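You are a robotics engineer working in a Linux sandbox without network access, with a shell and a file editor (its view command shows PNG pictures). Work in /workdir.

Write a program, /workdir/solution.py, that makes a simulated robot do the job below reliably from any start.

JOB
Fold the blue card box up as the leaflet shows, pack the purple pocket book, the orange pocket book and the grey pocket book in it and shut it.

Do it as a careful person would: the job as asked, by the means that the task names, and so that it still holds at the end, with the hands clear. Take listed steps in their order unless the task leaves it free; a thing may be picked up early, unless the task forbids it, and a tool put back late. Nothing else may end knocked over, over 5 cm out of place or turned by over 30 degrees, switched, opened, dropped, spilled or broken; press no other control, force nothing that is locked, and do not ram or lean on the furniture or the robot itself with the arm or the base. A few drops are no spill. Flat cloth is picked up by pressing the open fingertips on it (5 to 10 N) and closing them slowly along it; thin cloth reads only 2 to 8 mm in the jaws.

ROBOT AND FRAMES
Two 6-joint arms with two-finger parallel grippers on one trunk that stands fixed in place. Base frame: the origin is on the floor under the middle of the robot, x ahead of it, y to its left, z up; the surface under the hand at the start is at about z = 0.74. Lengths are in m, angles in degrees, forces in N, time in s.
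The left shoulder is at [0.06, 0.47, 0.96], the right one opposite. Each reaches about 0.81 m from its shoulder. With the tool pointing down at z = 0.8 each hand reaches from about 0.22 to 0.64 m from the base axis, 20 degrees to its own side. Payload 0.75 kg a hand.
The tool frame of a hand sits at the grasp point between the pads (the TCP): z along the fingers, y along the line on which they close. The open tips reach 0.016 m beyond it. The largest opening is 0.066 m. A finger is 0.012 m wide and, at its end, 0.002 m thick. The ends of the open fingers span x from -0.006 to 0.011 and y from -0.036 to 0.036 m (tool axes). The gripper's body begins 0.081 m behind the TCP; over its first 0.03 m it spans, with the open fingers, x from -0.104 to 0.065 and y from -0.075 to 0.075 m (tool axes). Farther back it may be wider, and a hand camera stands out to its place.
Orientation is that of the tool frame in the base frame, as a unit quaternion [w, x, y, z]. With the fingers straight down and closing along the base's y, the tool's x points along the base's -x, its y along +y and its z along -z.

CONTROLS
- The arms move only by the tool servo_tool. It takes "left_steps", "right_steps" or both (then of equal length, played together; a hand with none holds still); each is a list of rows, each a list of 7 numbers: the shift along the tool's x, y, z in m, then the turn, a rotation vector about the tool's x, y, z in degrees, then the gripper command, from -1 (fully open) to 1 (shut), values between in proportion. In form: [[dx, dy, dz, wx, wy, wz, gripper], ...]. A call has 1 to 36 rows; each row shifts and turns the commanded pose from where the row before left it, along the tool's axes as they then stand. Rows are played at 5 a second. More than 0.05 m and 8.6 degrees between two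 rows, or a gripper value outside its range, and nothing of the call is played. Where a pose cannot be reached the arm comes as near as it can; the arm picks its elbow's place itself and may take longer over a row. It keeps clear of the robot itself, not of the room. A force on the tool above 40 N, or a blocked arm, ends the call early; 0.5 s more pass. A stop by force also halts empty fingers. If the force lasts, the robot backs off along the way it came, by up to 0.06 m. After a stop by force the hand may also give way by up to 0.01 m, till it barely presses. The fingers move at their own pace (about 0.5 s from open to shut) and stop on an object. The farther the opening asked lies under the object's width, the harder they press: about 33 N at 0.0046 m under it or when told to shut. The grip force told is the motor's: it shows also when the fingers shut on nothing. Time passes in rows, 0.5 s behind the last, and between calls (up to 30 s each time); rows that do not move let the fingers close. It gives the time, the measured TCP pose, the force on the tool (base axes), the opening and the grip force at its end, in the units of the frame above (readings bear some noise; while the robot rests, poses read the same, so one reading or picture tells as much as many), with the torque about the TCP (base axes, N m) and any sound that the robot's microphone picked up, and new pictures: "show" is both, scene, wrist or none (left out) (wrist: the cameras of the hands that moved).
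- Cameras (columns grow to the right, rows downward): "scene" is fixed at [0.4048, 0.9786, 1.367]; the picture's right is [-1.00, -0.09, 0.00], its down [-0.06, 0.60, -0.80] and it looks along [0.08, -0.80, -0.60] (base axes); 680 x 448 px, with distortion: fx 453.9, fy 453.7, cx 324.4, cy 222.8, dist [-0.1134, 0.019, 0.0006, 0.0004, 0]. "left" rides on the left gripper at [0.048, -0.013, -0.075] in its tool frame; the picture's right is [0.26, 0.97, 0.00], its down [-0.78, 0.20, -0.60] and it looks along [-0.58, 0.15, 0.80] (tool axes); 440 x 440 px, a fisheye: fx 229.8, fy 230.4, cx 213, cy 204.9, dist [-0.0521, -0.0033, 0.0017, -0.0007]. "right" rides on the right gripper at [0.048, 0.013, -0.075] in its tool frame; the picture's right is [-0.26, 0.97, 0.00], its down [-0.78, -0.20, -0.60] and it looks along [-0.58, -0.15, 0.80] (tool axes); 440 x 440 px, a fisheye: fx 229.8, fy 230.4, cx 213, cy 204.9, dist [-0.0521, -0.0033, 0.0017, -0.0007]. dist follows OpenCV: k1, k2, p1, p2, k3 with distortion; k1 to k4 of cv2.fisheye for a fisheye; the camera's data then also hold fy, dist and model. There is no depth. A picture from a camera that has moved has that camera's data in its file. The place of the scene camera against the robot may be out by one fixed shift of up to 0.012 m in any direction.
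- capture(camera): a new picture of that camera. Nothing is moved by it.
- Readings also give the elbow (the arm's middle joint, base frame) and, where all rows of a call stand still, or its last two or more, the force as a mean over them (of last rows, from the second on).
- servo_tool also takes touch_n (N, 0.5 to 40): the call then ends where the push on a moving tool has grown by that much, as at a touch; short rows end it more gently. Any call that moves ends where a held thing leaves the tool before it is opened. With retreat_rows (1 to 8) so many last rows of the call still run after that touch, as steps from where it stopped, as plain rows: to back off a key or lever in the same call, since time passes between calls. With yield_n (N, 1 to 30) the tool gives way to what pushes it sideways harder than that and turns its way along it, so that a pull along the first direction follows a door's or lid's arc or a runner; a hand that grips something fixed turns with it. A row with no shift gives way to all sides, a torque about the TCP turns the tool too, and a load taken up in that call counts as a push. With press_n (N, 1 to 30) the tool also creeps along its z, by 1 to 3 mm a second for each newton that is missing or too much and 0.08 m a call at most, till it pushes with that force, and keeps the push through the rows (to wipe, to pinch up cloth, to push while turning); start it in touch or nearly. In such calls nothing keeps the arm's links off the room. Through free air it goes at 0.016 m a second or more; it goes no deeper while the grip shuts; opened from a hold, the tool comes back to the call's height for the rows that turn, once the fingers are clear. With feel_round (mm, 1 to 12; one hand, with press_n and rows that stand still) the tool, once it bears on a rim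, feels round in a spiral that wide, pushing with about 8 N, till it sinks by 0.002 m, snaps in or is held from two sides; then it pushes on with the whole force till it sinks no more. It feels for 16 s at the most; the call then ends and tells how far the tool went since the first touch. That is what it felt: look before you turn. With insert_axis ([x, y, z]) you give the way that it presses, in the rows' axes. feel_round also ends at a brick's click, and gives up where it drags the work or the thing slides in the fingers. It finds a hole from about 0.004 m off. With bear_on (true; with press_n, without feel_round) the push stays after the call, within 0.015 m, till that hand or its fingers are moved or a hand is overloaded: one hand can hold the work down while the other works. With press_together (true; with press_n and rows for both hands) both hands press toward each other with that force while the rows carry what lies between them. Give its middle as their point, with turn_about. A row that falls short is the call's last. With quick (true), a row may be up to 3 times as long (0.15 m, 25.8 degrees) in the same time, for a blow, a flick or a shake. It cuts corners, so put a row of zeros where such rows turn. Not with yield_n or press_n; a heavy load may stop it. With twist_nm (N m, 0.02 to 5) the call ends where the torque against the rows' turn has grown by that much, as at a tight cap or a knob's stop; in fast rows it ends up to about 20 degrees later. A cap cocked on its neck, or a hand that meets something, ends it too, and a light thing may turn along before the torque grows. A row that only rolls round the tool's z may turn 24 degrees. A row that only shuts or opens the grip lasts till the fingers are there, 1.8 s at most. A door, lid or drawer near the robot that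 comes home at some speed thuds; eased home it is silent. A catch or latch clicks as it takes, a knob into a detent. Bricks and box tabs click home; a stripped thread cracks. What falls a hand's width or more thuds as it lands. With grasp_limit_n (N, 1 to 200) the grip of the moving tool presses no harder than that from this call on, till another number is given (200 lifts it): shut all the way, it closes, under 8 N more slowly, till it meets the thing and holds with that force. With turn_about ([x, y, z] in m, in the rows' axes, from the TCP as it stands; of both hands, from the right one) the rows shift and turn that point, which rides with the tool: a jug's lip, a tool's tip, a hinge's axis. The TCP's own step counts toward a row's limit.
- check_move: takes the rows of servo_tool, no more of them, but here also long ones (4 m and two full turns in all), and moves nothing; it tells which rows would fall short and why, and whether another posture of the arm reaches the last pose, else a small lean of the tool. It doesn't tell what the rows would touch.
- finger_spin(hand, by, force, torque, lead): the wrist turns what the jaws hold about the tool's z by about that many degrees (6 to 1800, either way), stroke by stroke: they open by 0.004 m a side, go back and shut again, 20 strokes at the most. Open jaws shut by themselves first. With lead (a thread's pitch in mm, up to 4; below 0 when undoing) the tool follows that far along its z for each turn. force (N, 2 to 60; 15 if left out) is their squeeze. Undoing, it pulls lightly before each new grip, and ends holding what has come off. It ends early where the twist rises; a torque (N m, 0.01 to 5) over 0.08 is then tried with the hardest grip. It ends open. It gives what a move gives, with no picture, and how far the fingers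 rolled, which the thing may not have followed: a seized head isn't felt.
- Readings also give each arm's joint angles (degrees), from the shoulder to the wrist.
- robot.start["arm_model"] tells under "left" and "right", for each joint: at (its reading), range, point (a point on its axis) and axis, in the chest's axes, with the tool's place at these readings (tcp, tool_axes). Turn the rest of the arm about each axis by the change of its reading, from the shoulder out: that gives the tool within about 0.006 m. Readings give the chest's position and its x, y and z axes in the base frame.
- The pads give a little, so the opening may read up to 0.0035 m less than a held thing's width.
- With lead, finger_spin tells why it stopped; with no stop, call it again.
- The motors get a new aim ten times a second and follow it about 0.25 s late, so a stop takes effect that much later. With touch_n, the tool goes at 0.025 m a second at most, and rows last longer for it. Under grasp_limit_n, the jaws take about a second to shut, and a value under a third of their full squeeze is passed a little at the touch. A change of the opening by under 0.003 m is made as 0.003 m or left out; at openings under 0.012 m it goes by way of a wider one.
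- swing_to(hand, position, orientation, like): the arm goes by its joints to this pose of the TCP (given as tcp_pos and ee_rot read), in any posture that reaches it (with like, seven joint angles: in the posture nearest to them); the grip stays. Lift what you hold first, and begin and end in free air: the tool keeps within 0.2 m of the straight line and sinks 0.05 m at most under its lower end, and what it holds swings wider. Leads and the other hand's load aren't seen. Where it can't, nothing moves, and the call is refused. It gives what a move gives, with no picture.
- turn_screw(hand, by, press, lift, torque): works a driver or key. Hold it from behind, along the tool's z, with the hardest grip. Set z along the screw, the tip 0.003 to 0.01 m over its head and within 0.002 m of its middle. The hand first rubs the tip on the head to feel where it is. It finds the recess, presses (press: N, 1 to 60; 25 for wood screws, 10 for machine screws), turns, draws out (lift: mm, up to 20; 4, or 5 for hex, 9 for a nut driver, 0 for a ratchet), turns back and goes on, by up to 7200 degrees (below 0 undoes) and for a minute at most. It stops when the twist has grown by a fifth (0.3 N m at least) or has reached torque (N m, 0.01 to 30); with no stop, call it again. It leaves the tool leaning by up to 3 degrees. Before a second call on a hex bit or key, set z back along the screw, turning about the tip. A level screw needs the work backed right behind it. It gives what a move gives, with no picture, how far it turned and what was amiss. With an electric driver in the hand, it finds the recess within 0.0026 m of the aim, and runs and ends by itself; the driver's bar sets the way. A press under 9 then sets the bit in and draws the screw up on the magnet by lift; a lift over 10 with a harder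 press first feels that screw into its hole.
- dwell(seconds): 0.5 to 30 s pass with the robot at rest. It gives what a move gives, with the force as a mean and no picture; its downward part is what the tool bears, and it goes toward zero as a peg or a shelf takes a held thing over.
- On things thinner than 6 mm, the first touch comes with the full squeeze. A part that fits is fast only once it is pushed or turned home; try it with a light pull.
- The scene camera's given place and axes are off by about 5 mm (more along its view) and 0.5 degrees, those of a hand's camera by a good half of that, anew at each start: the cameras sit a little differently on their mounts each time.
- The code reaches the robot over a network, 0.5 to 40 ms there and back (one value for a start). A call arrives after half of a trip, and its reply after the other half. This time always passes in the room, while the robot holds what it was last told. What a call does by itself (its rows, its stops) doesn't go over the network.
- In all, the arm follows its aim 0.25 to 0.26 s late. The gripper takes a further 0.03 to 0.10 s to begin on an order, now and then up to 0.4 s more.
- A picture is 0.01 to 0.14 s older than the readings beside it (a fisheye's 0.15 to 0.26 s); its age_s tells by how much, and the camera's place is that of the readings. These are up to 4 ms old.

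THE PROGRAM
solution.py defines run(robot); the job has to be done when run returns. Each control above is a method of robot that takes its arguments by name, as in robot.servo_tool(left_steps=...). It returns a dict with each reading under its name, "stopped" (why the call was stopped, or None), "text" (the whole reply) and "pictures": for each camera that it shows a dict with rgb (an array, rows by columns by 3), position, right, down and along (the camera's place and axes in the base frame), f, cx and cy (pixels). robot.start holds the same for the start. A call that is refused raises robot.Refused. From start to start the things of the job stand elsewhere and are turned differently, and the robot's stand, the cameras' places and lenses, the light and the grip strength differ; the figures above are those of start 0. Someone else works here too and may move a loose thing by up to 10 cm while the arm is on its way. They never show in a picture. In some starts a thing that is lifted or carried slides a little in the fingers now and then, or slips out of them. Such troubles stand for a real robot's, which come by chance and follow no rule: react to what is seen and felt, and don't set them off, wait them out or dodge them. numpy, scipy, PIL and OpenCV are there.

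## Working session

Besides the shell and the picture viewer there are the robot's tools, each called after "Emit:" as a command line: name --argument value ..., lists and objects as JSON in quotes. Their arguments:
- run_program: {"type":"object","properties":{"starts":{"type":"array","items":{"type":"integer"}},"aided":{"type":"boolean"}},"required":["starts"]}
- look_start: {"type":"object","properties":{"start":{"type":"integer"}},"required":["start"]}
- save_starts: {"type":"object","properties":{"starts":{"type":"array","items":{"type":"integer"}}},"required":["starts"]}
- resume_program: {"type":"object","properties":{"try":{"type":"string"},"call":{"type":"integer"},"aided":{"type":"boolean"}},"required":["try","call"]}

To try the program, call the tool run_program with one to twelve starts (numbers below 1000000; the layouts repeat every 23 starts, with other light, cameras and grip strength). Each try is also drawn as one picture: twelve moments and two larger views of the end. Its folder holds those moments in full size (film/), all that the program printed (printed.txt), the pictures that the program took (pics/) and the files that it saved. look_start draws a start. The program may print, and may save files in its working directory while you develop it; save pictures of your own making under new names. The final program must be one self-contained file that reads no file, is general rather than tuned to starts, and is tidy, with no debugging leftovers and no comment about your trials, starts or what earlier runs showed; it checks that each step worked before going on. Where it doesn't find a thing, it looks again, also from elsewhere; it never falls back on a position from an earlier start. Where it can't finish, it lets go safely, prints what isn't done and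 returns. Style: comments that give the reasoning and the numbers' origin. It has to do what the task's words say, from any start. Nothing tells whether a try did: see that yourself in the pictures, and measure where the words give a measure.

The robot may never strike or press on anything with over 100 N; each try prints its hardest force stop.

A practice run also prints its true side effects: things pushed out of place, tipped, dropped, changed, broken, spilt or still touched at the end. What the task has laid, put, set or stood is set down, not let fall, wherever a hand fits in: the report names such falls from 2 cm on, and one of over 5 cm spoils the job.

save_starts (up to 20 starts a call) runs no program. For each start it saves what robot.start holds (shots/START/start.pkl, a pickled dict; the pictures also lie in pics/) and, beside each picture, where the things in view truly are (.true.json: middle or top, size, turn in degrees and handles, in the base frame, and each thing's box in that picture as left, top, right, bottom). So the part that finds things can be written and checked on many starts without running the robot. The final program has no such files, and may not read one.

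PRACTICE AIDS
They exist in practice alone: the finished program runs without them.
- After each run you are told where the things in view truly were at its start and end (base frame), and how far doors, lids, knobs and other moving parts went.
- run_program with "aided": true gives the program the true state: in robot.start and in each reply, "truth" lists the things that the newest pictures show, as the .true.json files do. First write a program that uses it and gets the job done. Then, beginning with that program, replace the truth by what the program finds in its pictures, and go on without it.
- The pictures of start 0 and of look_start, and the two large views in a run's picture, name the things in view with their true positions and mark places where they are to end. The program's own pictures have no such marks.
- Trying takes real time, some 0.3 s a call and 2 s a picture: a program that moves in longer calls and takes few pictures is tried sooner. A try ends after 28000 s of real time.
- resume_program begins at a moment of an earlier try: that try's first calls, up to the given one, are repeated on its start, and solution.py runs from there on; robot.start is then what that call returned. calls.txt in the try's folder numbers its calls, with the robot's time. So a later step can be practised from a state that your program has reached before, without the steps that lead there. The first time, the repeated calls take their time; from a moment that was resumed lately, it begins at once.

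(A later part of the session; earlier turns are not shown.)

```bash
cd /workdir && cat src/35_box.py src/50_survey.py src/60_bench.py
```

```text
# ------------------------------------------------------------------------------- the box's model

def mirrored(half):
    return half + [(-x, y) for x, y in half[::-1]]


# Each panel of the flat blank: the panel it hangs on, the way out from its crease, the crease's
# distance from the box's middle, and its outline. All were measured in hand camera pictures.
PANELS = {
    "base": (None, None, 0, mirrored([(106.5, -64), (106.5, 64)])),
    "front wall": ("base", -Y, 64, mirrored([(106.2, -112.1), (106.2, -64)])),
    "wall top": ("front wall", -Y, 112.1, mirrored([(104.2, -118.9), (106.2, -112.1)])),
    "inner wall": ("wall top", -Y, 118.9, mirrored([(101, -165.3), (104.2, -118.9)])),
    "back wall": ("base", Y, 64, mirrored([(106.2, 64), (106.2, 112.1)])),
    "lid": ("back wall", Y, 112.1, mirrored([(102.2, 112.1), (102.2, 230)])),
    "lid flap": ("lid", Y, 230, mirrored([(96.3, 230), (86.3, 269.1)])),
}
for hand, sign in (("left", -1), ("right", 1)):
    for part, parent, outward, crease, outline in (
            ("side", "base", sign * X, 106.5, [(106.5, -60.8), (154.8, -60.8), (154.8, 60.8), (106.5, 60.8)]),
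            ("front ear", hand + " side", -Y, 60.8,
             [(109.8, -120.7), (143.5, -120.7), (153, -100), (153, -60.8), (109.8, -60.8)]),
            ("back ear", hand + " side", Y, 60.8, [(110, 60.8), (152.8, 60.8), (152.8, 95.3), (143.2, 116), (110, 116)]),
            ("lid wing", "lid", sign * X, 102, [(102, 117.5), (115, 122.4), (126.7, 134.7), (137.2, 151.8),
                                                (142, 164.5), (142, 207.8), (102, 222.8)])):
        PANELS[hand + " " + part] = (parent, outward, crease, [(sign * x, y) for x, y in outline[::sign]])
WALL_MIDDLE = -60.7    # y of the middle of the double front wall, once it is rolled


def depth(name):
    """From a panel's crease to its far edge."""
    _, outward, crease, outline = PANELS[name]
    return (np.array(outline) @ outward[:2]).max() - crease


class Box:
    """Where the box lies and how far each crease is folded. All methods work in the box frame."""

    def __init__(self, place, angles=None):
        self.place = place
        self.angles = {**dict.fromkeys(PANELS, 0.0), **(angles or {})}

    def folded(self, angles):
        """A copy with some creases at other angles."""
        return Box(self.place, {**self.angles, **angles})

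    def frame(self, name):
        """Takes a panel's points from the flat blank to where they now are."""
        parent, outward, crease, _ = PANELS[name]
        if parent is None:
            return np.eye(4)
        fold = rot(vec(outward[1], -outward[0], 0) * self.angles[name])
        return self.frame(parent) @ about(outward * crease + Z * CARD / 2, fold)

    def crease(self, name):
        """A frame on a crease: x out along the unfolded panel, z out of the card's inner face.

        On a wing it lies opposite the straight part of the wing's edge."""
        parent, outward, crease, _ = PANELS[name]
        R = np.column_stack([outward, np.cross(Z, outward), Z])
        return self.frame(parent) @ pose(R, outward * crease + Z * CARD / 2 + Y * 186 * name.endswith("wing"))

    def edge(self, name):
        """A point on a panel's far edge."""
        _, outward, crease, _ = PANELS[name]
        return apply(self.frame(name), outward * (crease + depth(name)) + Z * CARD / 2)

    def corners(self):
        """For each panel, the corners of both its faces."""
        return [apply(self.frame(name), [(x, y, z) for z in (0, CARD) for x, y in panel[3]])
                for name, panel in PANELS.items()]

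    def rim(self):
        """Points along all the panels' edges."""
        return np.vstack([apply(self.frame(name), RIMS[name][0, ::4]) for name in PANELS] + self.corners())


# ----------------------------------------------------------------------- the box as it is folded

# Points along the rim of each panel's inner face, and points 1 mm farther along the rim.
RIMS = {name: np.array([points, points + np.cross(Z, normals)])
        for name, panel in PANELS.items() for points, normals in [edge_samples(np.array(panel[3]), 4.0)]}


def faces(box, eye, move):
    """For each panel, what takes its inner face to the face turned to the eye; cut edges are not blue."""
    frames = {name: move @ box.frame(name) for name in PANELS}
    return {name: T if apply(inverse(T), eye)[2] > 0 else T @ up(-CARD) for name, T in frames.items()}


def cast(points, eye):
    """Where points appear on the table's plane, z = 0, when seen from `eye`."""
    return eye + (points - eye) * (eye[2] / np.maximum(eye[2] - points[..., 2:], 0.2 * eye[2]))


def silhouette(box, eye, low, size, step, move=np.eye(4)):
    """The box's outline on the table's plane as a mask."""
    mask = np.zeros((size, size), np.uint8)
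    for name, T in faces(box, eye, move).items():
        cells = (cast(apply(T, [(x, y, CARD) for x, y in PANELS[name][3]]), eye)[:, :2] - low) / step
        cv2.fillConvexPoly(mask, cv2.convexHull(np.round(cells * 16).astype(np.int32)), 1, shift=4)
    return mask


def match_box(camera, box, loose, reach, turn):
    """The place, and the angles of the `loose` creases, whose outline best covers the blue.

    Also returns the share of the blue that this explains."""
    step, half = 2.5, 340.0
    low, size, margin = vec(-half, 50 - half), int(2 * half / step), int(reach / step)

    def evidence(margin):
        view = camera.plan_view(box.place, low - margin * step, low + (size + margin - 0.5) * step, step)
        masks = colour_masks(camera.tint(view))
        return masks["card"].astype(np.float32) - masks["wood"], apply(inverse(box.place), camera.pose[:3, 3])

    for _ in range(2 if loose else 1):
        (blue, eye), best = evidence(margin), (-np.inf, None)
        for yaw in np.arange(-turn, turn + 1, 2):
            turned = about(50 * Y, rot_z(yaw))
            mask = silhouette(box, eye, low, size, step, turned)
            score = cv2.matchTemplate(blue, mask.astype(np.float32), cv2.TM_CCORR)
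            row, column = np.unravel_index(np.argmax(score), score.shape)
            if score[row, column] > best[0]:
                best = (score[row, column], pose(p=vec(column - margin, row - margin, 0) * step) @ turned)
        box = Box(box.place @ best[1], box.angles)
        (blue, eye), margin, turn = evidence(0), 6, 2
        for name, angles in loose.items():
            # Of angles that look alike, the one nearest to what is expected wins.
            cost = cv2.contourArea(hull(PANELS[name][3])) / 2500
            box = max((box.folded({name: a}) for a in angles), key=lambda other: (
                (blue * silhouette(other, eye, low, size, step)).sum() - cost * abs(other.angles[name] - box.angles[name])))
    mask = silhouette(box, eye, low, size, step)
    near = cv2.dilate(mask, np.ones((21, 21))) > 0
    wrong = ((blue < 0) & (mask > 0)).sum() + ((blue > 0) & near & (mask == 0)).sum()
    return box, 1 - (wrong + 50) / (((blue > 0) & near).sum() + 50)


def fit_box(camera, box, loose):
    """Refine the place and the folded creases on the box's outline against the table."""
    names = [name for name in PANELS if box.angles[name] or name in loose]
    doubt = vec(5, 5, 2, *(8 if name in loose else 2 for name in names))
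    camera = camera.placed(inverse(box.place) @ camera.pose)
    eye, low = camera.pose[:3, 3], vec(-400, -350)

    def model(x):
        return box.folded({name: box.angles[name] + a for name, a in zip(names, x[3:])}), pose(rot_z(x[2]), (*x[:2], 0))

    def rims(x):
        other, move = model(x)
        return cast(np.concatenate([apply(T, RIMS[name]) for name, T in faces(other, eye, move).items()], 1), eye)

    x = np.zeros(len(doubt))
    for radius in (7, 5, 3, 2.5):
        (other, move), (points, ahead) = model(x), rims(x)
        normals = np.cross(ahead - points, Z)
        normals /= np.linalg.norm(normals, axis=1)[:, None] + 1e-9
        mask = silhouette(other, eye, low, 1600, 0.5, move)
        out, back = (camera.sample(mask, ((points + d * normals)[:, :2] - low) / 0.5).astype(int) for d in (0.8, -0.8))
        outer = out != back
        pixels, normal, offset, found = card_edge(camera, points[outer], (normals * (back - out)[:, None])[outer], radius)
        J = np.column_stack([((camera.project(rims(x + d)[0][outer]) - pixels) * normal).sum(1) / 0.05
                             for d in 0.05 * np.eye(len(x))])
        change = np.zeros(len(x))
        for n in range(8):
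            # Neighbouring points err alike, so each counts as a measurement to no better than 1 px.
            weight = found / (1 + ((offset - J @ change) / max(0.6, radius / (1 + n))) ** 2)
            change = np.linalg.solve(J.T @ (J * weight[:, None]) + np.diag(doubt ** -2.0),
                                     J.T @ (weight * offset) - x / doubt ** 2)
        x += change
    other, move = model(x)
    angles = {**box.angles, **{name: other.angles[name] for name in loose}}
    return Box(box.place @ move, angles), int((found & (np.abs(offset - J @ change) < 1)).sum())


def find_cut_edge(camera, box, name, angles):
    """The angle of a panel that stands over other card, where only its upper cut edge shows: a thin
    brown line on the blue. None if there is no such line."""
    lines = cv2.morphologyEx(cv2.GaussianBlur(camera.rgb[..., 0] / camera.wood[0], (0, 0), 1.2), cv2.MORPH_TOPHAT, np.ones((9, 9)))

    def strength(angle):
        points = apply(box.folded({name: angle}).frame(name), RIMS[name][0] - Z * CARD / 2)
        points = points[points[:, 2] > 0.8 * points[:, 2].max()]
        return np.sqrt(camera.sample(lines, camera.project(apply(box.place, points)))).mean()

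    best = max(angles, key=strength)
    return best if strength(best) > 0.19 else None


# ------------------------------------------------------------------------------------- the table

def hull(points):
    return cv2.convexHull(np.asarray(points, np.float32)[:, :2].copy())


def inside(polygon, points):
    """How far the outermost of some points lies inside a polygon."""
    return min(cv2.pointPolygonTest(polygon, (float(p[0]), float(p[1])), True) for p in points)


class Table:
    """A map of where the table is bare."""
    STEP, LOW, HIGH = 3.0, vec(100, -700), vec(900, 900)

    def __init__(self, cameras, blank, books):
        bare = seen = 0
        cells = np.stack(np.meshgrid(*(np.arange(a, b, self.STEP) for a, b in zip(self.LOW, self.HIGH))), -1)
        for camera in cameras:
            tint = camera.tint(camera.plan_view(on_table(0, 0, 0), self.LOW, self.HIGH, self.STEP))
            masks, eye = colour_masks(tint), camera.pose[:3, 3]
            steep = np.linalg.norm(cells - eye[:2], axis=-1) < 1.3 * (eye[2] - TABLE)
            # Wooden things differ from the table only in being lighter or darker than it.
            shade = np.clip(tint[..., 2] * 80 + 128, 0, 255).astype(np.uint8)
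            odd = ~masks["wood"] | (cv2.absdiff(shade, cv2.medianBlur(shade, 21)) > 16)
            # Seams and knots in the wood are too thin to fill much of a 15 mm square.
            odd = cv2.blur(odd.astype(np.float32), (5, 5)) > 0.35
            valid = steep & (cv2.dilate(masks["none"].astype(np.uint8), np.ones((5, 5))) == 0)
            bare, seen = bare + (valid & ~odd), seen + valid
        free = (bare > 0.5 * seen).astype(np.uint8)
        outline = apply(blank, np.c_[OUTLINE, np.zeros(len(OUTLINE))])
        for corners in [outline] + [apply(book, BOOK_CORNERS) for book in books]:
            self.paint(free, corners, 1, 21)
        self.free = free
        # Only where the blank and the books lay, and between them, is the table sure to bear a press.
        # The box may also hang over the table's edges between there and the robot's left arm.
        self.firm = hull(np.vstack([outline] + [apply(book, BOOK_CORNERS) for book in books]))
        self.air = np.zeros_like(free)
        self.paint(self.air, np.vstack([outline + (x, y, 0) for x in (0, -300) for y in (0, 300)]), 1, 21)
        self.paint(self.air, cells[cv2.erode(free, np.ones((21, 21))) > 0], 0, 0)

    def paint(self, image, points, value, margin):
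        polygon = ((hull(points) - self.LOW) / self.STEP).astype(np.int32)
        cv2.fillConvexPoly(image, polygon, value)
        cv2.polylines(image, [polygon], True, value, int(2 * margin / self.STEP) + 1)

    def room(self, things, overhang):
        """A function that tells how far the nearest of some points is from anything in the way."""
        free = self.free | self.air if overhang else self.free.copy()
        for corners in things:
            self.paint(free, corners, 0, 0)
        distance = cv2.distanceTransform(free, cv2.DIST_L2, 5) * self.STEP
        return lambda points: map_coordinates(distance, ((points[:, :2] - self.LOW) / self.STEP).T[::-1], order=0).min()


# --------------------------------------------------------------------------------------- looking

class Bench:
    """Both arms and all that is known of the scene."""

    def __init__(self, robot):
        self.link = Link(robot)
        self.left, self.right = Arm(self.link, "left"), Arm(self.link, "right")
        self.box = self.table = None
        self.books = {}       # books on the table, in the base frame
        self.aboard = {}      # books on the box, in the box frame
        self.locked = False   # whether the front wall's tabs are home

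    def use(self, arm):
        """Clear the other arm out of this one's way."""
        (self.right if arm is self.left else self.left).park()
        return arm

    def survey(self, arm, place):
        """Look at the flat blank from several postures, and calibrate the arm on its known outline."""
        middle = apply(place, (0, 25, 0))
        heading = rot_z(atan2(*(middle - arm.shoulder)[1::-1]))
        views, tips = [], []
        # The tool's lean sideways and towards the shoulder, its spin and its distance.
        for side, lean, spin, distance in ((0, 0, 0, 200), (0, -30, 0, 190), (35, 0, -60, 160), (0, 15, -85, 130),
                                           (-35, 0, 0, 160), (-20, -15, 85, 150), (0, 15, 60, 130), (0, 0, 0, 100)):
            # A blank that is out of reach is looked at from farther back and more aslant.
            for far in np.linspace(0, 1, 21):
                R = heading @ rot((side * (1 - 0.7 * far), lean - (55 + lean) * far, 0)) @ rot_z(spin) @ DOWN
                T = tool_at(middle, R, vec(-10 + 50 * far, 0, distance + 280 * far))
                if arm.ease([T]) > 4:
                    arm.travel(T, 50)
                    camera = arm.look()
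                    _, rough = match_blank(camera, place[:2, 3], vec(110, 110), yaw_of(place) + np.arange(-12, 13, 2))
                    seen, information, agreeing = fit_blank(camera, rough)
                    if agreeing > 120:
                        views.append((camera, seen, information))
                        tips += find_tips(camera, arm.mount)
                    break
        if len(views) < 4:
            return None, []
        place, misfit = calibrate(arm, views, tips, place)
        say(arm.name, len(views), len(tips), round(misfit, 1), arm.offsets, arm.mount[:3, 3])
        # Views that disagree mean that the blank was moved in between.
        return place if misfit < 4 else None, [camera for camera, _, _ in views]

    def find_blank(self):
        """Find the blank and calibrate both arms on it. Returns the pictures, or None if it moved meanwhile."""
        self.use(self.left).park()
        scene = Camera(self.link.call("capture", camera="scene")["pictures"]["scene"])
        _, place = match_blank(scene, vec(430, 50), vec(250, 550), np.arange(0, 360, 4))
        arms, places, cameras = (self.left, self.right), [], []
        for arm in arms:
            place, views = self.survey(self.use(arm), place)
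            if place is None:
                return None
            places.append(place)
            cameras += [(arm, camera) for camera in views]
        # No view shows how an arm is turned about its shoulder; but both arms have seen the same blank.
        levers = [np.radians(np.cross(Z, T[:3, 3] - arm.shoulder))[:2] for arm, T in zip(arms, places)]
        turns = np.linalg.solve(np.column_stack([levers[0], -levers[1]]), (places[1] - places[0])[:2, 3])
        say("turns", turns, yaw_of(places[0]) + turns[0] - yaw_of(places[1]) - turns[1])
        if np.abs(turns).max() > 3:
            return None
        for arm, turn in zip(arms, turns):
            arm.offsets[0] += arm.sign * turn
        self.box = Box(about(self.left.shoulder, rot_z(turns[0])) @ places[0])
        return [camera.placed(arm.forward(camera.joints + arm.offsets) @ arm.mount) for arm, camera in cameras]

    def find_things(self):
        """Find the blank and the books, and map the table."""
        cameras = self.find_blank() or self.find_blank() or self.find_blank()
        if not cameras:
            raise Failed("the flat blank is not to be seen")
        cameras += self.find_books(PACKING_ORDER)
        self.table = Table(cameras, self.box.place, self.books.values())

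    def find_books(self, colours):
        """Look over the whole table in reach, then closely at the likeliest places of each book."""
        cameras, guesses = [], {colour: [] for colour in colours}
        for x, y in ((350, -130), (580, -130), (580, -380), (350, -380), (350, 20), (550, 100), (580, 370), (350, 300)):
            arm = self.use(self.right if y < 0 else self.left)
            T = arm.view_pose(vec(x, y, TABLE), 300, Y)
            if T is not None:
                arm.go(T, max(200, self.headroom()), WIDE)
                cameras.append(arm.look())
                for colour in colours:
                    guesses[colour].append(find_book(cameras[-1], colour, on_table(x, y, 0), (170, 280)))
        for colour in colours:
            # Views that see it at the same place back each other up.
            votes = [sum(score ** 3 for other, score in guesses[colour] if apart(book, other)[0] < 20) + own / 10
                     for book, own in guesses[colour]]
            ranked = [guesses[colour][n] for n in np.argsort(votes)[::-1]]
            say(colour, [(round(float(s), 2), *B[:2, 3].astype(int).tolist()) for B, s in ranked[:4]])
            for book, score in ranked[:4]:
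                if score < 0.7:
                    book = self.inspect(self.right if book[1, 3] < 0 else self.left, colour, book)
                if book is not None:
                    self.note(colour, book)
                    break
            else:
                raise Failed("the %s book is nowhere to be seen" % colour)
        return cameras

    def inspect(self, arm, colour, book):
        """Look down on a place; the book's pose if it lies thereabouts."""
        for distance, reach, least in ((170, 25, 0.45), (270, 130, 0.55)):
            T = arm.view_pose(book[:3, 3], max(distance, self.headroom() + 45), book[:3, 0])
            if T is not None:
                self.use(arm).go(T, self.headroom(), WIDE)
                arm.follow([(T, WIDE)])
                found, score = find_book(arm.look(), colour, book, reach)
                self.check_book(colour, found, score)
                if score > least:
                    return found
        return None

    def note(self, colour, book):
        """Remember where a book lies: on the table, or on the box and so moving with it."""
        self.books.pop(colour, None)
        self.aboard.pop(colour, None)
        book = on_table(*book[:2, 3], yaw_of(book))
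        local = inverse(self.box.place) @ book
        if abs(local[0, 3]) < 105 and -60 < local[1, 3] < 230:
            self.aboard[colour] = up(CARD) @ local
        else:
            self.books[colour] = book

    def whereabouts(self, colour):
        return self.box.place @ self.aboard[colour] if colour in self.aboard else self.books[colour]

    def headroom(self):
        """A height over the table at which the fingertips clear the box."""
        return max(100, np.vstack(self.box.corners())[:, 2].max() + 30)

    def see(self, loose=None, focus=(0, 30, 0)):
        """Look at the box and update its place and angles. `loose` gives angles to try for creases."""
        arm, loose = self.use(self.left), loose or {}
        for attempt in range(3):
            across = arm.here()[:3, 1] if attempt == 0 else self.box.place[:3, 2 - attempt]
            T = arm.view_pose(apply(self.box.place, focus), self.headroom() + 110 + 40 * attempt, across)
            if T is None:
                continue
            arm.go(T, self.headroom(), WIDE)
            arm.follow([(T, WIDE)])
            camera = arm.look()
            # The wider search is for a box that was pushed aside.
            for reach, turn in ((30, 4), (150, 90)):
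                box, agreement = match_box(camera, self.box, loose, reach, turn)
                if agreement <= 0.85:
                    self.check_box(box, agreement, 0)
                if agreement > 0.85:
                    box, agreeing = fit_box(camera, box, loose)
                    self.check_box(box, agreement, agreeing)
                    if agreeing > 50:
                        self.box = box
                        return camera
        raise Failed("the box does not look as it should")

    def approach(self, T, opening, arm=None):
        """Come down from above to a pose in the box frame."""
        arm, T = arm or self.left, self.box.place @ T
        arm.go(T, self.headroom(), opening)
        arm.move(T, opening, speed=20, within=1.0)

    def play(self, stops, push=(0, 0, 0), arm=None, **options):
        """Arm.follow for poses and a push in the box frame."""
        place = self.box.place
        (arm or self.left).follow([(place @ T, opening) for T, opening in stops], push=place[:3, :3] @ push, **options)

    def let_go(self, arm):
        """Open a little, so as not to spread the card round the fingers, draw them out and rise."""
        here = arm.here()
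        if apply(here, TIP)[2] < TABLE + self.headroom() - 5:
            arm.follow([(here, min(WIDE, max(arm.gap() + 12, 20)))], rest=1)
            arm.follow([(arm.raised(here @ up(-40), 0), None)], speed=20)
            arm.rise(self.headroom())

    def attempt(self, step, *arguments):
        """Do a step; if the robot cuts it short, get clear and return None."""
        try:
            return step(*arguments)
        except Stopped as stop:
            say(stop)
            for arm in (self.left, self.right):
                self.let_go(arm)
                arm.take_stock()
            return None

    def wait(self, seconds):
        self.link.call("dwell", seconds=seconds)
```

```bash
cd /workdir && cat src/65_move.py src/75_pack.py dev/f2.py dev/harness.py dev/hooks.py mk.py o.py
```

```text
# ------------------------------------------------------------------ moving the books and the box

class Mover(Bench):
    """Carrying the books, and sliding the box to where the arms can work on it."""

    @staticmethod
    def plan_carry(arm, book, goal, upright):
        """The least tilted hold across a book that serves at both ends: (hold, goal), or None.

        A book may be laid either way round. Only an `upright` hand fits between the box's walls."""
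        tilts, sides = (range(-20, 21, 5), (-4, 0, 4)) if upright else (range(-45, 46, 5), range(-12, 13, 3))
        for tilt, side in sorted(((t, s) for t in tilts for s in sides), key=lambda lean: abs(lean[0]) + 4 * abs(lean[1])):
            holds = [tool_at((0, 0, max(6, 1.5 + 33 * sin(abs(side)))), rot_y(side) @ rot_x(tilt) @ axes(-Z, way * X)) for way in (1, -1)]
            plans = [(hold, goal @ pose(rot_z(turn))) for hold in holds for turn in (0, 180) if apply(hold, BODY)[:, 2].min() > 20]
            room = [min(arm.ease([T @ hold, up(65 if upright else 35) @ T @ hold]) for T in (book, end)) for hold, end in plans]
            if max(room, default=0) > 3:
                return plans[np.argmax(room)]
        return None

    def plan_route(self, book, goal):
        """The arm, hold and end of a book's next move: to its goal, or else to a handier place on the table."""
        arms = (self.left, self.right)
        for arm in arms:
            plan = self.plan_carry(arm, book, goal, True)
            if plan:
                return (arm, *plan)
        things = [apply(other, BOOK_CORNERS) for other in self.books.values() if other is not book]
        room = self.table.room(things + [apply(self.box.place, np.vstack(self.box.corners()))], overhang=False)
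        spots = [on_table(x, y, yaw) for x in range(260, 540, 20) for y in range(-140, 241, 20) for yaw in range(0, 180, 30)]
        outline = np.array([(x, y, 0) for x in (-36, 0, 36) for y in (-41, -14, 14, 41)])
        arms = [arm for arm in arms if self.plan_carry(arm, book, book, False)]
        for spot in sorted(spots, key=lambda T: np.linalg.norm(T[:2, 3] - (380, 40))):
            if arms and room(apply(spot, outline)) > 18 and self.plan_carry(self.left, pose(p=-12 * Y) @ spot, goal, True):
                for arm in arms:
                    plan = self.plan_carry(arm, book, spot, False)
                    if plan:
                        return (arm, *plan)
        raise Failed("a book lies out of reach")

    def carry(self, arm, book, hold, goal):
        """Carry a book and set it down. Returns where it should now be looked for."""
        arm.go(up(20) @ book @ hold, self.headroom(), WIDE)
        arm.move(up(20) @ book @ hold, WIDE, speed=20, within=1.5)
        arm.follow([(book @ hold, None)], speed=6)
        arm.follow([(book @ hold, 0)], rest=5, grasp_limit_n=20)
        # It is carried no higher than it must be: over the blocks on the table, and over the walls on the way.
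        rim = apply(self.box.place, self.box.rim())
        way = np.linspace(book[:2, 3], goal[:2, 3], 30)
        near = np.linalg.norm(rim[:, None, :2] - way, axis=-1).min(1) < 62
        height = rim[near, 2].max(initial=TABLE + 24) - TABLE + 20
        start, end = arm.raised(book @ hold, height), arm.raised(goal @ hold, height)
        say("carry", arm.name, "gap", round(arm.gap(), 1), "h", round(height), "tilt", np.round(np.degrees(np.arcsin(hold[:2, 2]))))
        last = book
        for move in (lambda: arm.follow([(start, None)], speed=15), lambda: arm.travel(end, straight=True),
                     lambda: arm.move(up(8) @ goal @ hold, speed=15, within=1.5)):
            # The pads give, so a held book reads about a millimetre less than its width.
            if not 49 < arm.gap() < 57:
                arm.rise(self.headroom(), max(30, min(WIDE, arm.gap() + 6)))
                return last
            move()
            last = blend(last, on_table(*apply(arm.here(), TIP)[:2], 0), 0.5)
        arm.follow([(up(-1) @ goal @ hold, None)], speed=4)
        arm.follow([(goal @ hold, 59)], rest=2)
        arm.rise(self.headroom())
        return goal

    def bring(self, colour, spot, within):
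        """Get a book to a spot in the box frame, from wherever it lies."""
        arm = self.right if self.whereabouts(colour)[1, 3] < -60 else self.left
        for _ in range(10):
            book = self.inspect(arm, colour, self.whereabouts(colour))
            if book is None:
                self.find_books([colour])
                arm = self.right if self.whereabouts(colour)[1, 3] < 0 else self.left
                continue
            self.note(colour, book)
            book, goal = self.whereabouts(colour), self.box.place @ spot
            miss = np.abs(apply(inverse(goal) @ book, BOOK_CORNERS)).max(0) - BOOK / 2
            if miss[0] < within and miss[1] < 8:
                return
            seen_by, (arm, hold, end) = arm, self.plan_route(book, goal)
            # An arm takes a book only where its own camera has just seen it.
            if arm is not seen_by:
                continue
            end = self.attempt(self.carry, arm, book, hold, end)
            self.note(colour, on_table(*apply(arm.here(), TIP)[:2], 0) if end is None else end)
        raise Failed("the %s book does not get to its place" % colour)

    def reach(self, *needs, pressed=()):
        """Make sure that the arms can do some moves, if need be by sliding the box on the table.

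        Each need is (arm, options, way), where way(option) lists tool poses in the box frame.
        `pressed` lists points that the table has to bear. Returns the best option of each need."""
        needs = [(arm, [(option, way(option)) for option in options]) for arm, options, way in needs]

        def feasible(place, room):
            return all(any(arm.ease(place @ T for T in way) > room for _, way in ways) for arm, ways in needs)

        def merit(arm, way):
            # Of the options that are easy enough, the one with the least swing of the joints wins.
            room = arm.ease(self.box.place @ T for T in way)
            return room if room < 8 else min(room, 25) + 10 - np.abs(arm.joints(self.box.place @ way[0]) - arm.aim).max() / 36

        def nearest(books):
            places = self.places(pressed, books)
            return next((place for room in (8, 4) for place in places if feasible(place, room)), None)

        for _ in range(7):
            if feasible(self.box.place, 2.5) and self.borne(self.box.place, pressed, 0):
                return [max(ways, key=lambda item: merit(arm, item[1]))[0] for arm, ways in needs]
            goal = nearest(self.books.values())
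            if goal is not None:
                self.attempt(self.slide, goal)
                self.see()
                continue
            goal = nearest([])
            if goal is None:
                break
            self.make_way(goal)
        raise Failed("the box cannot be brought within reach")

    def make_way(self, goal):
        """Lay the book that is most in the way of the box on the open lid, where it rides along."""
        rim = np.vstack([apply(blend(self.box.place, goal, u), self.box.rim()) for u in (0.5, 1)])
        colour = max(self.books, key=lambda colour: max(inside(hull(rim), [p]) for p in apply(self.books[colour], BOOK_CORNERS)))
        spots = [pose(p=(x, 178, CARD)) for x in (-72, 0, 72) if all(abs(book[0, 3] - x) > 40 for book in self.aboard.values())]
        self.bring(colour, max(spots, key=lambda spot: (self.box.place @ spot)[1, 3]), 8)
        self.see()

    def borne(self, place, pressed, margin):
        """Whether the table bears the box, its books and the points that are pressed."""
        middle = np.mean([(0, 30, 0)] + [book[:3, 3] for book in self.aboard.values()], 0)
        return (inside(self.table.firm, [apply(place, middle)]) > 45 + margin
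                and all(inside(self.table.firm, [apply(place, p)]) > margin for p in pressed))

    def places(self, pressed, books):
        """The places to which the box can be slid without meeting anything, the nearest first."""
        start, corners, rim = self.box.place, np.vstack(self.box.corners()), self.box.rim()
        room = self.table.room([apply(book, BOOK_CORNERS) for book in books], overhang=True)
        least_room = np.clip(room(apply(start, rim)), 3, 12)
        least_x = min(STAND_FRONT + 20, apply(start, corners)[:, 0].min())
        turned = [start @ about(50 * Y, rot_z(turn)) for turn in range(-50, 51, 10)]
        places = [pose(p=(x, y, 0)) @ T for x in range(-195, 196, 15) for y in range(-240, 241, 15) for T in turned]
        places = [place for place in places if apply(place, corners)[:, 0].min() >= least_x and self.borne(place, pressed, 12)
                  and room(apply(place, rim)) >= least_room and room(apply(blend(start, place, 0.5), rim)) >= least_room]
        return sorted(places, key=lambda place: (apply(place - start, corners[::4]) ** 2).sum())

    def slide(self, goal):
        """Slide the box: by a wall that stands, or else by pressing on its base."""
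        arm, start = self.use(self.left), self.box.place
        say("slide", goal[:2, 3], round(yaw_of(goal)))
        holds = [tool_at((0, WALL_MIDDLE, 22), rot_y(tilt) @ axes(-Z, way * Y))
                 for tilt in (0, -25, 25) for way in (1, -1) if self.locked]
        holds += [self.box.frame(side) @ tool_at(PANELS[side][1] * 128, rot_z(tilt) @ axes(-PANELS[side][1], way * Z))
                  for tilt in (0, -25, 25) for side in ("left side", "right side") for way in (1, -1) if self.box.angles[side] > 70]
        gripped = bool(holds)
        holds = holds or [tool_at((0, y, CARD - 0.2), rot_z(spin) @ DOWN) for y in (45, 80) for spin in (0, 180)]
        holds = [T for T in holds if arm.ease([up(70) @ start @ T, start @ T, goal @ T, up(70) @ goal @ T]) > 0]
        if not holds:
            raise Failed("the box is out of reach")
        hold = holds[0]
        if gripped:
            self.approach(up(38) @ hold, 30)
            self.play([(hold, None)], speed=10)
            self.play([(hold, 0)], rest=2, grasp_limit_n=200)
            arm.follow([(blend(start, goal, u) @ hold, None) for u in (0.25, 0.5, 0.75, 1)], speed=10, turn_speed=3)
            arm.follow([(goal @ hold, 24)], rest=1)
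        else:
            self.approach(up(4) @ hold, WIDE)
            self.play([(hold, None)], speed=2)
            # The pads grip the card twice as well as the table does, which resists with about 4 N.
            drag = 4 * unit((goal @ hold - start @ hold)[:3, 3] + 1e-6)
            arm.follow([(start @ hold, None), (goal @ hold, None)], push=drag - 10 * Z, speed=8, turn_speed=3)
        arm.follow([(goal @ hold, None), (up(70) @ goal @ hold, None)])
        self.box.place = goal


# -------------------------------------------------------------------------- packing and shutting

class Packer(Folder):
    """Putting the books in and shutting the lid."""

    def spread(self):
        """Open the jaws between the two outer books, which slides them apart for the third."""
        def tool(way, height):
            return tool_at((0, 8, height), axes(-Z, way * X))

        way, = self.reach((self.use(self.left), (1, -1), lambda w: [tool(w, 80), tool(w, 8)]))
        self.approach(tool(way, 26), 26)
        self.play([(tool(way, 9), None)], speed=6)
        self.play([(tool(way, 9), opening) for opening in range(30, 63, 4)], rest=2)
        self.left.rise(self.headroom())

    def pack(self):
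        """Lay the books side by side. The fingers widen upwards, so 56 mm is as far out as they go."""
        for colour, x in zip(PACKING_ORDER, (-56, 56, 0)):
            if x == 0:
                self.spread()
            self.bring(colour, pose(p=(x, 8, CARD)), 6)
        self.see()


def steps(J):
    yield 'found',J.find_things
    yield 'side1',lambda:J.fold('left side',163,89)
    yield 'sides',lambda:J.fold('right side',163,89)
    yield 'ears',lambda:[J.fold_ear(n+' ear') for n in ('right front','right back','left back','left front')]
    yield 'inner',lambda:J.fold('wall top',143,81,'inner wall',36)
    yield 'front',J.raise_front
    yield 'locked',J.lock_front
    yield 'packed',J.pack
    yield 'wings',lambda:[J.fold(n+' lid wing',156,88) for n in ('left','right')]
    yield 'flap',lambda:J.fold('lid flap',165,96)
def main(robot):
    J=revive(robot,Packer) if RESUME else Packer(robot); go=not RESUME
    for name,f in steps(J):
        if go:
            f(); J.mark(name)
            if name==UNTIL: break
        go=go or name==FROM
# ---- dev harness
import pickle, traceback, base64, zlib, time
np.set_printoptions(precision=2,suppress=True,linewidth=170)
LOG=[];OUT=[];STATES={}
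def say(*a): OUT.append('#%d '%Link.n+' '.join(str(x) for x in a))
Link.n=0
_call=Link.call
def _logged(self,control,**kw):
    r=_call(self,control,**kw); Link.n+=1
    for l in r['text'].split('\n'):
        if re.search('sound|click|thud|heard|microph',l): say('SOUND',l[:120])
    LOG.append(dict(n=Link.n,control=control,kw=kw,r=r,arms={k:dict(off=a.offsets,mount=a.mount,cmd=a.command,all=pickle.loads(pickle.dumps({k:v for k,v in a.__dict__.items() if k!='link'}))) for k,a in getattr(self,'arms',{}).items()}))
    return r
Link.call=_logged
_ai=Arm.__init__
def _arm_init(self,link,name):
    _ai(self,link,name); link.__dict__.setdefault('arms',{})[name]=self
Arm.__init__=_arm_init
def tru(link):
    return {t['name'].replace('blue card box','').strip() or 'box':t for t in link.reply.get('truth',[])}
SHORT={'left side':'LS','right side':'RS','left front ear':'LFE','right front ear':'RFE','left back ear':'LBE','right back ear':'RBE','front wall':'FW','wall top':'WT','inner wall':'IW','back wall':'BW','lid':'LID','lid flap':'FL','left lid wing':'LW','right lid wing':'RW'}
def angles(link):
    T=tru(link); s=' '.join('%s=%g'%(v,T[k]['now']) for k,v in SHORT.items() if k in T and abs(T[k]['now'])>0.4)
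    b=T.get('box')
    return s+(' | box %s %g tilt %s'%(b['centre'],b['yaw'],b.get('tilt')) if b else ' | no box')
def checkpoint(name,link,**extra):
    STATES[name]=dict(n=Link.n,arms={k:{a:b for a,b in v.__dict__.items() if a!='link'} for k,v in link.arms.items()},extra=extra)
    STATES[name]=pickle.loads(pickle.dumps(STATES[name])); say('checkpoint',name)
def restore(robot):
    S=pickle.loads(zlib.decompress(base64.b64decode(RESUME))); link=Link(robot); Link.n=S['n']; link.arms={}
    for k,d in S['arms'].items():
        a=Arm.__new__(Arm); a.push=np.zeros(3); a.__dict__.update(d); a.link=link; link.arms[k]=a; a.__dict__.setdefault('aim',a.reading())
    return link,S['extra']
def run(robot):
    try: main(robot)
    except Exception: say(traceback.format_exc()); print('EXC')
    pickle.dump(LOG,open('log.pkl','wb')); pickle.dump(STATES,open('states.pkl','wb')); open('out.txt','w').write('\n'.join(OUT)+'\n')
def rep(arm,box,tag,show='none'):
    g=float(np.clip(1-2*arm.opening/WIDE,-1,1))
    if show!='none': arm.link.call('servo_tool',show=show,**{arm.name+'_steps':[[0.]*6+[g]]})
    r=arm.link.reply; T=inverse(box)@arm.pose(); o=r[arm.name+'_opening']*1000
    f=lambda v:np.round(v,1)
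    say(tag,'tips',f(apply(T,TIP+(0,-o/2,0))),f(apply(T,TIP+(0,o/2,0))),'open %.1f'%o,r[arm.name+'_grasp_force'],'F',np.round(box[:3,:3].T@r.get(arm.name+'_mean force') if 'mean force' in r['text'] else box[:3,:3].T@r[arm.name+'_contact_force']),angles(arm.link))
def tbox(link,box,ref):
    t=tru(link)['box']; return on_table(*(box[:2,3]+np.array(t['centre'][:2])*1000-ref),yaw_of(box))

FLAT={}
def true_box(link,box):
    """dev: the box state from the truth"""
    T=tru(link); P=[];Q=[]
    for k in PANELS:
        if k in T: box.angles[k]=T[k]['now']
    box.place=np.eye(4)
    for k,t in T.items():
        if k in CENTRES: P.append(apply(box.frame(k if k!='box' else 'base'),CENTRES[k])[:2]); Q.append(np.array(t['centre'][:2])*1000)
    P=np.array(P);Q=np.array(Q);p=P-P.mean(0);q=Q-Q.mean(0)
    yaw=atan2((p[:,0]*q[:,1]-p[:,1]*q[:,0]).sum(),(p*q).sum())
    box.place=on_table(*(Q.mean(0)-rot_z(yaw)[:2,:2]@P.mean(0)),yaw)
    return box
CENTRES={'front wall': (0.3, -88.6, 1.5), 'wall top': (0.1, -115.8, 1.5), 'inner wall': (-0.2, -143.0, 1.5), 'back wall': (-0.0, 87.6, 1.5), 'lid': (0.1, 171.2, 1.5), 'lid flap': (-0.2, 249.3, 1.5), 'left side': (-130.4, -0.2, 1.5), 'left front ear': (-130.7, -90.1, 1.5), 'left back ear': (-130.4, 87.4, 1.5), 'left lid wing': (-119.7, 174.1, 1.5), 'box': (0.0, 0.0, 1.5)}
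for _k,_v in list(CENTRES.items()):
    if _k.startswith('left'): CENTRES['right'+_k[4:]]=(-_v[0],_v[1],_v[2])
def true_book(link,c):
    t=tru(link).get(c+' pocket book'); return None if t is None else pose(rot_z(t['yaw']),np.array(t['centre'])*1000-Z*8)
def _check_box(self,box,agreement,n):
    T=tru(self.link)
    if 'box' not in T: say('see %.2f %d'%(agreement,n),{SHORT[k]:round(v) for k,v in box.angles.items() if v}); return
    t=true_box(self.link,Box(np.eye(4),box.angles)); d=inverse(t.place)@box.place
    say('see %.2f %d'%(agreement,n),'err',np.round(d[:2,3],1),'%.1f'%yaw_of(d),' '.join('%s%+.0f'%(SHORT[k].lower(),box.angles[k]-t.angles[k]) for k in SHORT if abs(box.angles[k]-t.angles[k])>1.5),angles(self.link))
def _check_book(self,c,B,score):
    T=true_book(self.link,c)
    say(c,'%.2f'%score,B[:2,3].round(),*(() if T is None else ('err',(B-T)[:2,3].round(),round((yaw_of(B)-yaw_of(T)+90)%180-90))))
def _rep(self,tag,C=np.eye(4),arm=None): rep(arm or self.left,self.box.place@C,tag)
def _mark(self,name):
    d={k:v for k,v in self.__dict__.items() if k not in ('link','left','right','box','table')}
    checkpoint(name,self.link,d=d,box=dict(self.box.__dict__),table=dict(self.table.__dict__))
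Bench.check_box=_check_box; Bench.check_book=_check_book; Bench.rep=_rep; Bench.mark=_mark
def revive(robot,cls):
    link,ex=restore(robot); J=cls.__new__(cls); J.__dict__.update(ex['d']); J.link=link; J.left=link.arms['left']; J.right=link.arms['right']
    J.box=Box(**ex['box']); J.table=Table.__new__(Table); J.table.__dict__.update(ex['table'])
    if J.books and not hasattr(J.table,'v2'): J.table.firm=hull(np.vstack([J.table.firm[:,0]]+[apply(B,BOOK_CORNERS)[:,:2] for B in J.books.values()]))
    return J
import sys,glob,pickle,base64,zlib,os
# [UNTIL=x] mk.py experiment [run_dir checkpoint]
s=''.join(open(f).read() for f in sorted(glob.glob('src/*.py')))+open('dev/harness.py').read()+open('dev/hooks.py').read()
s+='UNTIL=%r\n'%os.environ.get('UNTIL')
if len(sys.argv)>2:
    d=glob.glob('runs/'+sys.argv[2]+'*')[0]
    S=pickle.load(open(f'{d}/states.pkl','rb'))[sys.argv[3]]
    s+='FROM=%r\nRESUME=%r\n'%(sys.argv[3],base64.b64encode(zlib.compress(pickle.dumps(S)))); print('resume',d,'call',S['n'])
else: s+='RESUME=FROM=None\n'
open('solution.py','w').write(s+open(sys.argv[1]).read())
import sys,glob,re
# o.py [run glob|-] [from call] [regex]: compact log, only angles that changed
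a=sys.argv[1:]+['']*3
d=sorted(glob.glob('/workdir/runs/*'))[-1] if a[0] in('','-') else glob.glob('/workdir/runs/'+a[0])[0]
last={};n=0;on=False;lb=''
for l in open(d+'/out.txt'):
    def f(m):
        k,v=m.group(1),float(m.group(2))
        if abs(last.get(k,0)-v)<1: return ''
        last[k]=v; return '%s=%.0f '%(k,v)
    if l[0]=='#': on=int(l.split()[0][1:])>=int(a[1] or 0)
    if not on or not re.search(a[2],l) or re.match(r'\s+[~^]+$|.*checkpoint',l): continue
    if l[0]==' ' and 'File' not in l: continue
    l=re.sub(r'\b([A-Z]{2,3})=(-?[\d.]+) ',f,l.rstrip())
    l=re.sub(r'\s+',' ',l).replace('[ ','[').replace(' ]',']').replace('tilt 0','').replace('. ',' ').replace('.]',']').replace('File "solution.py", ','')
    l=re.sub(r', 0\.74[12]','',l).replace('[0.','[.').replace(', 0.',' .').replace('| box ','|').replace('tips ','').replace('open ','o')
    if '|' in l:
        h,b=l.rsplit('|',1); l=h+('' if b==lb else '|'+b); lb=b
    print(l[:200]); n+=1
    if n>70: print('...'); break
```

```bash
cd /workdir && python3 o.py '068*' 424; echo; python3 o.py '067*' 424 | head -24; ls runs | tail -32 | tr '\n' ' '; ls dev
```

```text
#424 slide [379.2 239.7] -89
#438 see 0.99 148 err [-0.2 2.2] 0.4 rs+3 lbe+2 wt+9 iw-6 LS=91 RS=89 LFE=88 RFE=86 LBE=89 RBE=88 FW=49 WT=77 IW=6 |[.379 .24] -89 
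#446 hold [90.7 28.4 48.5] [90.7 28.4 48.5] o0.0 23.0 F [5 -3 3] 
#447 hold [90.8 28.5 48.1] [90.8 28.5 48.1] o0.0 23.2 F [5 -4 8] 
#448 hold [90 28.5 48.3] [90 28.5 48.3] o0.0 23.8 F [5 -4 11] RS=90 
#449 hold [89.3 28.6 48] [89.3 28.6 48] o0.0 23.4 F [-2 1 12] RS=91 RFE=88 
#455 touch [.1 -104.2 27.5] [-0.1 -38.2 27.6] o66.0 0.0 F [1 1 2] 
#456 push [1.2 -89.4 33.4] [1.5 -23.4 33.9] o66.0 0.1 F [-1 -2 -4] FW=60 
#457 push [1.5 -75.3 38.6] [1.6 -9.3 39.3] o66.0 0.0 F [-4 -6 1] LFE=89 RFE=89 FW=78 
#458 push [-1.1 -60.2 39.8] [-0.5 5.8 40.5] o66.0 0.1 F [-5 -9 2] FW=90 |[.383 .241] -91 
#459 lean [-0.3 -62.2 43] [-1 -5.5 76.9] o66.0 0.0 F [3 1 -5] RS=92 FW=83 |[.387 .241 .745] -92 tilt 2
#460 over [-2.8 -61.9 42.8] [-3.2 -20.1 67.9] o48.8 0.6 F [-0 -0 1] FW=79 |[.39 .242 .745] -94 tilt 2
#461 wrap [-0.9 -61.7 43.5] [-0.7 -20.1 63.3] o46.0 1.4 F [-2 -2 -4] RS=91 WT=80 |[.39 .243 .744] -94 tilt 1
#462 wrap [.2 -59.3 43.9] [.5 -17.4 54.4] o43.2 0.8 F [-4 -5 1] RS=89 FW=84 WT=84 RW=1 |[.39 .243] -94 
#463 wrap [1.3 -57.5 43.4] [1.6 -16.7 45] o40.8 2.3 F [-3 -5 2] RFE=92 FW=86 WT=92 IW=11 |[.39 .242] -94 
#464 wrap [1.5 -56.9 37.9] [1.6 -18.5 38.7] o38.4 1.4 F [-1 0 9] RS=91 WT=95 IW=18 |[.39 .242] -95 
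#465 wrap [1.9 -55.4 31.1] [1.7 -22.4 32] o33.0 0.9 F [0 1 12] FW=89 WT=98 IW=29 |[.391 .242] -95 
#466 wrap [2 -55.1 25.7] [1.7 -28.3 26.3] o26.8 2.7 F [-0 1 9] RFE=91 IW=46 
#467 wrap [1.8 -54.5 23.2] [1.7 -34.7 23.6] o19.8 12.6 F [-1 3 17] RFE=90 IW=60 
#468 shut [2.7 -59.9 23.2] [2.7 -41.3 23.6] o18.6 27.2 F [5 9 3] IW=61 |[.385 .242] -93 
#477 see 1.00 202 err [-0.8 1.8] 0.4 rs+3 lbe+2 wt+5 iw-33 RS=88 FW=52 WT=81 IW=33 |[.38 .242] -91 
#477 Traceback (most recent call last):
 line 1652, in run
 line 1718, in main
 line 1583, in lock_front
<run_path>.Failed: the front wall is not rolled


#424 slide [379.2 239.7] -89
#437 see 0.99 146 err [-0.2 2.8] 0.5 rs+3 lbe+2 wt+9 iw-6 LS=91 RS=89 LFE=88 RFE=86 LBE=89 RBE=88 FW=49 WT=77 IW=6 |[.379 .241] -89 
#443 hold [91.1 27.6 48.3] [91.1 27.6 48.3] o0.0 23.1 F [5 -4 4] 
#444 hold [90.8 27.7 48.2] [90.8 27.7 48.2] o0.0 23.5 F [5 -7 8] 
#445 hold [90.1 27.5 48.1] [90.1 27.5 48.1] o0.0 23.5 F [2 -2 10] RS=90 RFE=87 
#446 hold [89.7 27.5 47.9] [89.7 27.5 47.9] o0.0 23.5 F [3 -4 15] 
#450 touch [1.1 -106.3 27] [1 -40.3 27.1] o66.0 0.0 F [2 2 3] 
#451 push [1.7 -92.3 31.9] [2.2 -26.3 31.8] o66.0 0.0 F [-2 -3 -4] RFE=88 FW=56 
#452 push [1.9 -81.5 36.6] [2.3 -15.5 36.5] o66.0 0.0 F [-4 -6 2] FW=71 
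#453 push [2.4 -69.6 38.3] [2.9 -3.6 38.3] o66.0 0.1 F [-3 -6 3] LFE=89 RFE=89 FW=85 
#454 over [1 -74.4 37] [1.7 -27.4 61.1] o52.8 19.7 F [-1 -3 1] RS=92 LFE=88 FW=65 WT=93 IW=8 |[.386 .241 .744] -91 tilt 2
#455 wrap [.8 -66.9 41.5] [1.4 -27.9 59.7] o43.0 0.8 F [1 0 0] FW=76 WT=89 IW=6 |[.387 .242 .745] -92 tilt 2
#456 wrap [5.3 -62.3 43.5] [5.6 -20.8 54.1] o42.8 0.8 F [-3 -4 1] FW=71 WT=94 |[.398 .237] -92 
#457 wrap [6.3 -60.9 47.9] [6.6 -18.8 50.1] o42.2 0.1 F [-5 -7 14] LFE=90 WT=93 IW=16 |[.4 .237] -92 
#458 wrap [6.6 -57.4 48] [6.7 -18.7 49.3] o38.8 0.1 F [-6 -5 29] LFE=92 WT=91 IW=19 
#459 the left arm was stopped in row 3 (left hand): the force on the tool passed its limit at 54 N (the readings are from after the stop); the commanded pose is now the measured one
#470 see 0.99 207 err [-0.3 2.3] 0.5 rs+2 lbe+2 wt+5 iw-7 RS=89 LFE=88 FW=51 WT=81 IW=7 |[.406 .236] -92 
#470 Traceback (most recent call last):
 line 1649, in run
 line 1715, in main
 line 1580, in lock_front
<run_path>.Failed: the front wall is not rolled

041_start4 042_start4 043_start4 044_start4 045_start4 046_start4 047_start4 048_start4 049_start4 050_start4 051_start4 052_start4 053_start4 054_start4 055_start4 056_start21 056_start4 056_start5 056_start8 057_start4 057_start5 057_start8 059_start2 060_start2 061_start2 062_start2 063_start2 064_start2 065_start2 066_start2 067_start2 068_start2 e1.py
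e10.py
e11.py
e12.py
e13.py
e14.py
e15.py
e16.py
e17.py
e18.py
e2.py
e3.py
e4.py
e5.py
e6.py
e7.py
e8.py
e9.py
f1.py
f2.py
harness.py
hooks.py
job0.py
lib0.py
q0.pkl
q13.pkl
q2.pkl
rep.py
```

```bash
cd /workdir && grep -l "wrap" runs/*/out.txt | tr '\n' ' '; echo; for r in $(grep -l "shut" runs/*/out.txt | tail -5 | head -3); do d=$(basename $(dirname $r)); echo == $d; python3 o.py $d 0 'push|over|wrap|shut|pinch|down|ridge|SOUND' | tail -22; done
```

```text
runs/066_start2/out.txt runs/067_start2/out.txt runs/068_start2/out.txt 
== 040_start4
#346 push [.9 -95.4 51.5] [.9 -44.9 51.4] o50.5 0.1 F [-5 -3 2] LS=89 RS=89 RFE=89 LBE=80 RBE=82 FW=69 WT=31 IW=85 RW=1 |[.44 .213] -77 
#347 push [1 -94.1 50.7] [.9 -43.6 50.6] o50.5 0.1 F [-5 -4 2] FW=71 
#348 push [1.1 -86.7 47.6] [1.2 -36.2 47.6] o50.5 0.0 F [-5 -4 2] FW=76 
#349 push [2.1 -74.9 42.3] [1.9 -30.4 42.4] o44.5 0.4 F [-5 -3 4] FW=78 WT=32 IW=88 |[.439 .213] -77 
#350 push [.8 -67.8 41.8] [.9 -29.1 41.7] o38.7 0.4 F [-4 -4 1] FW=82 IW=89 |[.443 .214] -77 
#351 push [.2 -64.7 31.3] [.3 -32.9 31.2] o31.8 0.4 F [1 -0 4] FW=86 WT=38 IW=103 |[.445 .215] -77 
#352 push [.1 -62.9 27.5] [0 -35 27.7] o27.9 0.9 F [2 2 5] FW=87 IW=107 |[.444 .214] -77 
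#353 push [.3 -61.6 23.1] [.1 -38.5 23.2] o23.1 0.3 F [1 3 4] FW=88 WT=41 IW=114 
#354 push [.5 -61.2 20.2] [.4 -45 20.3] o16.2 1.5 F [1 2 5] FW=90 WT=44 IW=122 |[.443 .214] -77 
#355 shut [-0.3 -67.4 28.9] [-0.4 -55.2 28.8] o12.2 10.2 F [4 3 -4] WT=47 IW=125 |[.435 .214 .749] -77 tilt 2
== 046_start4
#298 push [-1.6 -102.2 50.3] [-1.6 -62.7 64.6] o42.0 0.1 F [-4 -3 3] LS=83 RS=84 LFE=82 RFE=84 LBE=80 RBE=82 FW=51 WT=77 IW=16 |[.462 .211] -77 
#299 push [-1.4 -84.3 45.4] [-1.3 -44.9 59.8] o42.0 0.1 F [-4 -2 3] LFE=86 FW=60 WT=82 IW=17 |[.468 .212] -77 
#300 push [-0.8 -77.6 44.1] [-0.7 -38.1 58.5] o42.0 0.1 F [-4 -3 4] LFE=92 RFE=90 FW=65 |[.47 .212] -77 
#301 push [-0.3 -71.4 43.2] [-0.2 -32 57.5] o42.0 0.1 F [-4 -3 4] LFE=96 RFE=94 FW=68 |[.472 .212] -77 
#302 push [-0.6 -67.3 45] [-0.1 -26.6 55.4] o42.0 0.0 F [-5 -5 4] LS=85 RS=85 LFE=102 RFE=100 FW=73 |[.473 .212] -77 
#303 push [-0.2 -66.8 44.4] [0 -25.1 48.9] o42.0 0.1 F [-5 -4 5] LS=91 RS=90 LFE=99 RFE=98 FW=74 WT=89 IW=20 
#304 push [-0.2 -63.4 45.1] [-0.1 -23.2 45.5] o40.2 3.7 F [-7 -5 14] LS=92 RS=92 LFE=102 RFE=101 FW=77 WT=83 IW=30 
#305 push [2.5 -60.6 44.4] [2.4 -23.2 45.1] o37.4 18.0 F [-7 -4 26] FW=79 WT=79 IW=36 |[.474 .211] -76 
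#306 push [3 -57.6 43.1] [2.9 -25.1 44] o32.5 26.0 F [-8 -3 30] RS=90 RFE=89 FW=81 WT=61 IW=58 |[.475 .211] -76 
#307 push [3.7 -53.1 41.4] [3.5 -27.5 42.2] o25.6 26.6 F [-6 1 34] FW=87 WT=28 IW=98 
#308 shut [3.6 -51.4 41] [3.5 -28.5 41.9] o22.9 32.3 F [0 6 18] FW=89 WT=16 IW=111 
== 047_start4
#322 push [-0.4 -103.4 53.5] [-0.4 -61.8 64.6] o43.0 0.0 F [-3 -2 3] LS=83 RS=84 LFE=82 RFE=84 LBE=80 RBE=82 FW=54 WT=76 IW=16 |[.462 .209] -77 
#323 push [-0.6 -87.4 48.2] [-0.6 -45.8 59.3] o43.0 0.1 F [-4 -4 2] LFE=91 RFE=88 FW=66 WT=80 |[.463 .209] -77 
#324 push [-0.6 -80.3 46.6] [-0.5 -38.8 57.7] o43.0 0.1 F [-5 -3 4] LFE=97 RFE=94 FW=71 IW=17 |[.464 .209] -77 
#325 push [-0.3 -74.4 45.8] [-0.3 -32.9 56.9] o43.0 0.0 F [-4 -4 3] LS=84 LFE=99 RFE=96 FW=73 |[.468 .21] -77 
#326 push [-0.1 -69.8 46.6] [-0 -27.5 54.3] o43.0 0.0 F [-4 -4 5] LS=85 RS=86 LFE=105 RFE=102 FW=78 
#327 push [-0.2 -68.8 43] [-0.1 -25.9 46.4] o43.0 0.1 F [-5 -3 4] LS=91 RS=91 LFE=100 RFE=99 FW=79 WT=89 IW=20 
#328 push [.6 -66 43.4] [.5 -26 43.7] o40.0 3.9 F [-7 -6 12] LS=90 LFE=89 FW=81 WT=85 IW=29 |[.468 .209] -77 
#329 push [2.7 -63.3 43] [2.4 -26.3 43.4] o37.0 16.1 F [-8 -5 26] WT=82 IW=33 |[.47 .208] -76 
#330 push [5 -60.4 40.9] [4.6 -27.4 41.7] o33.0 26.2 F [-7 -5 29] FW=83 WT=70 IW=51 |[.471 .208] -76 
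#331 push [5.2 -54.5 36.8] [4.9 -32.9 37.4] o21.7 20.5 F [-3 -0 23] LFE=91 FW=91 WT=37 IW=101 
#332 shut [4 -56.3 28.3] [3.9 -46 28.5] o10.3 32.6 F [3 5 5] LFE=90 RFE=90 FW=89 WT=71 IW=104 |[.47 .208] -76 
```

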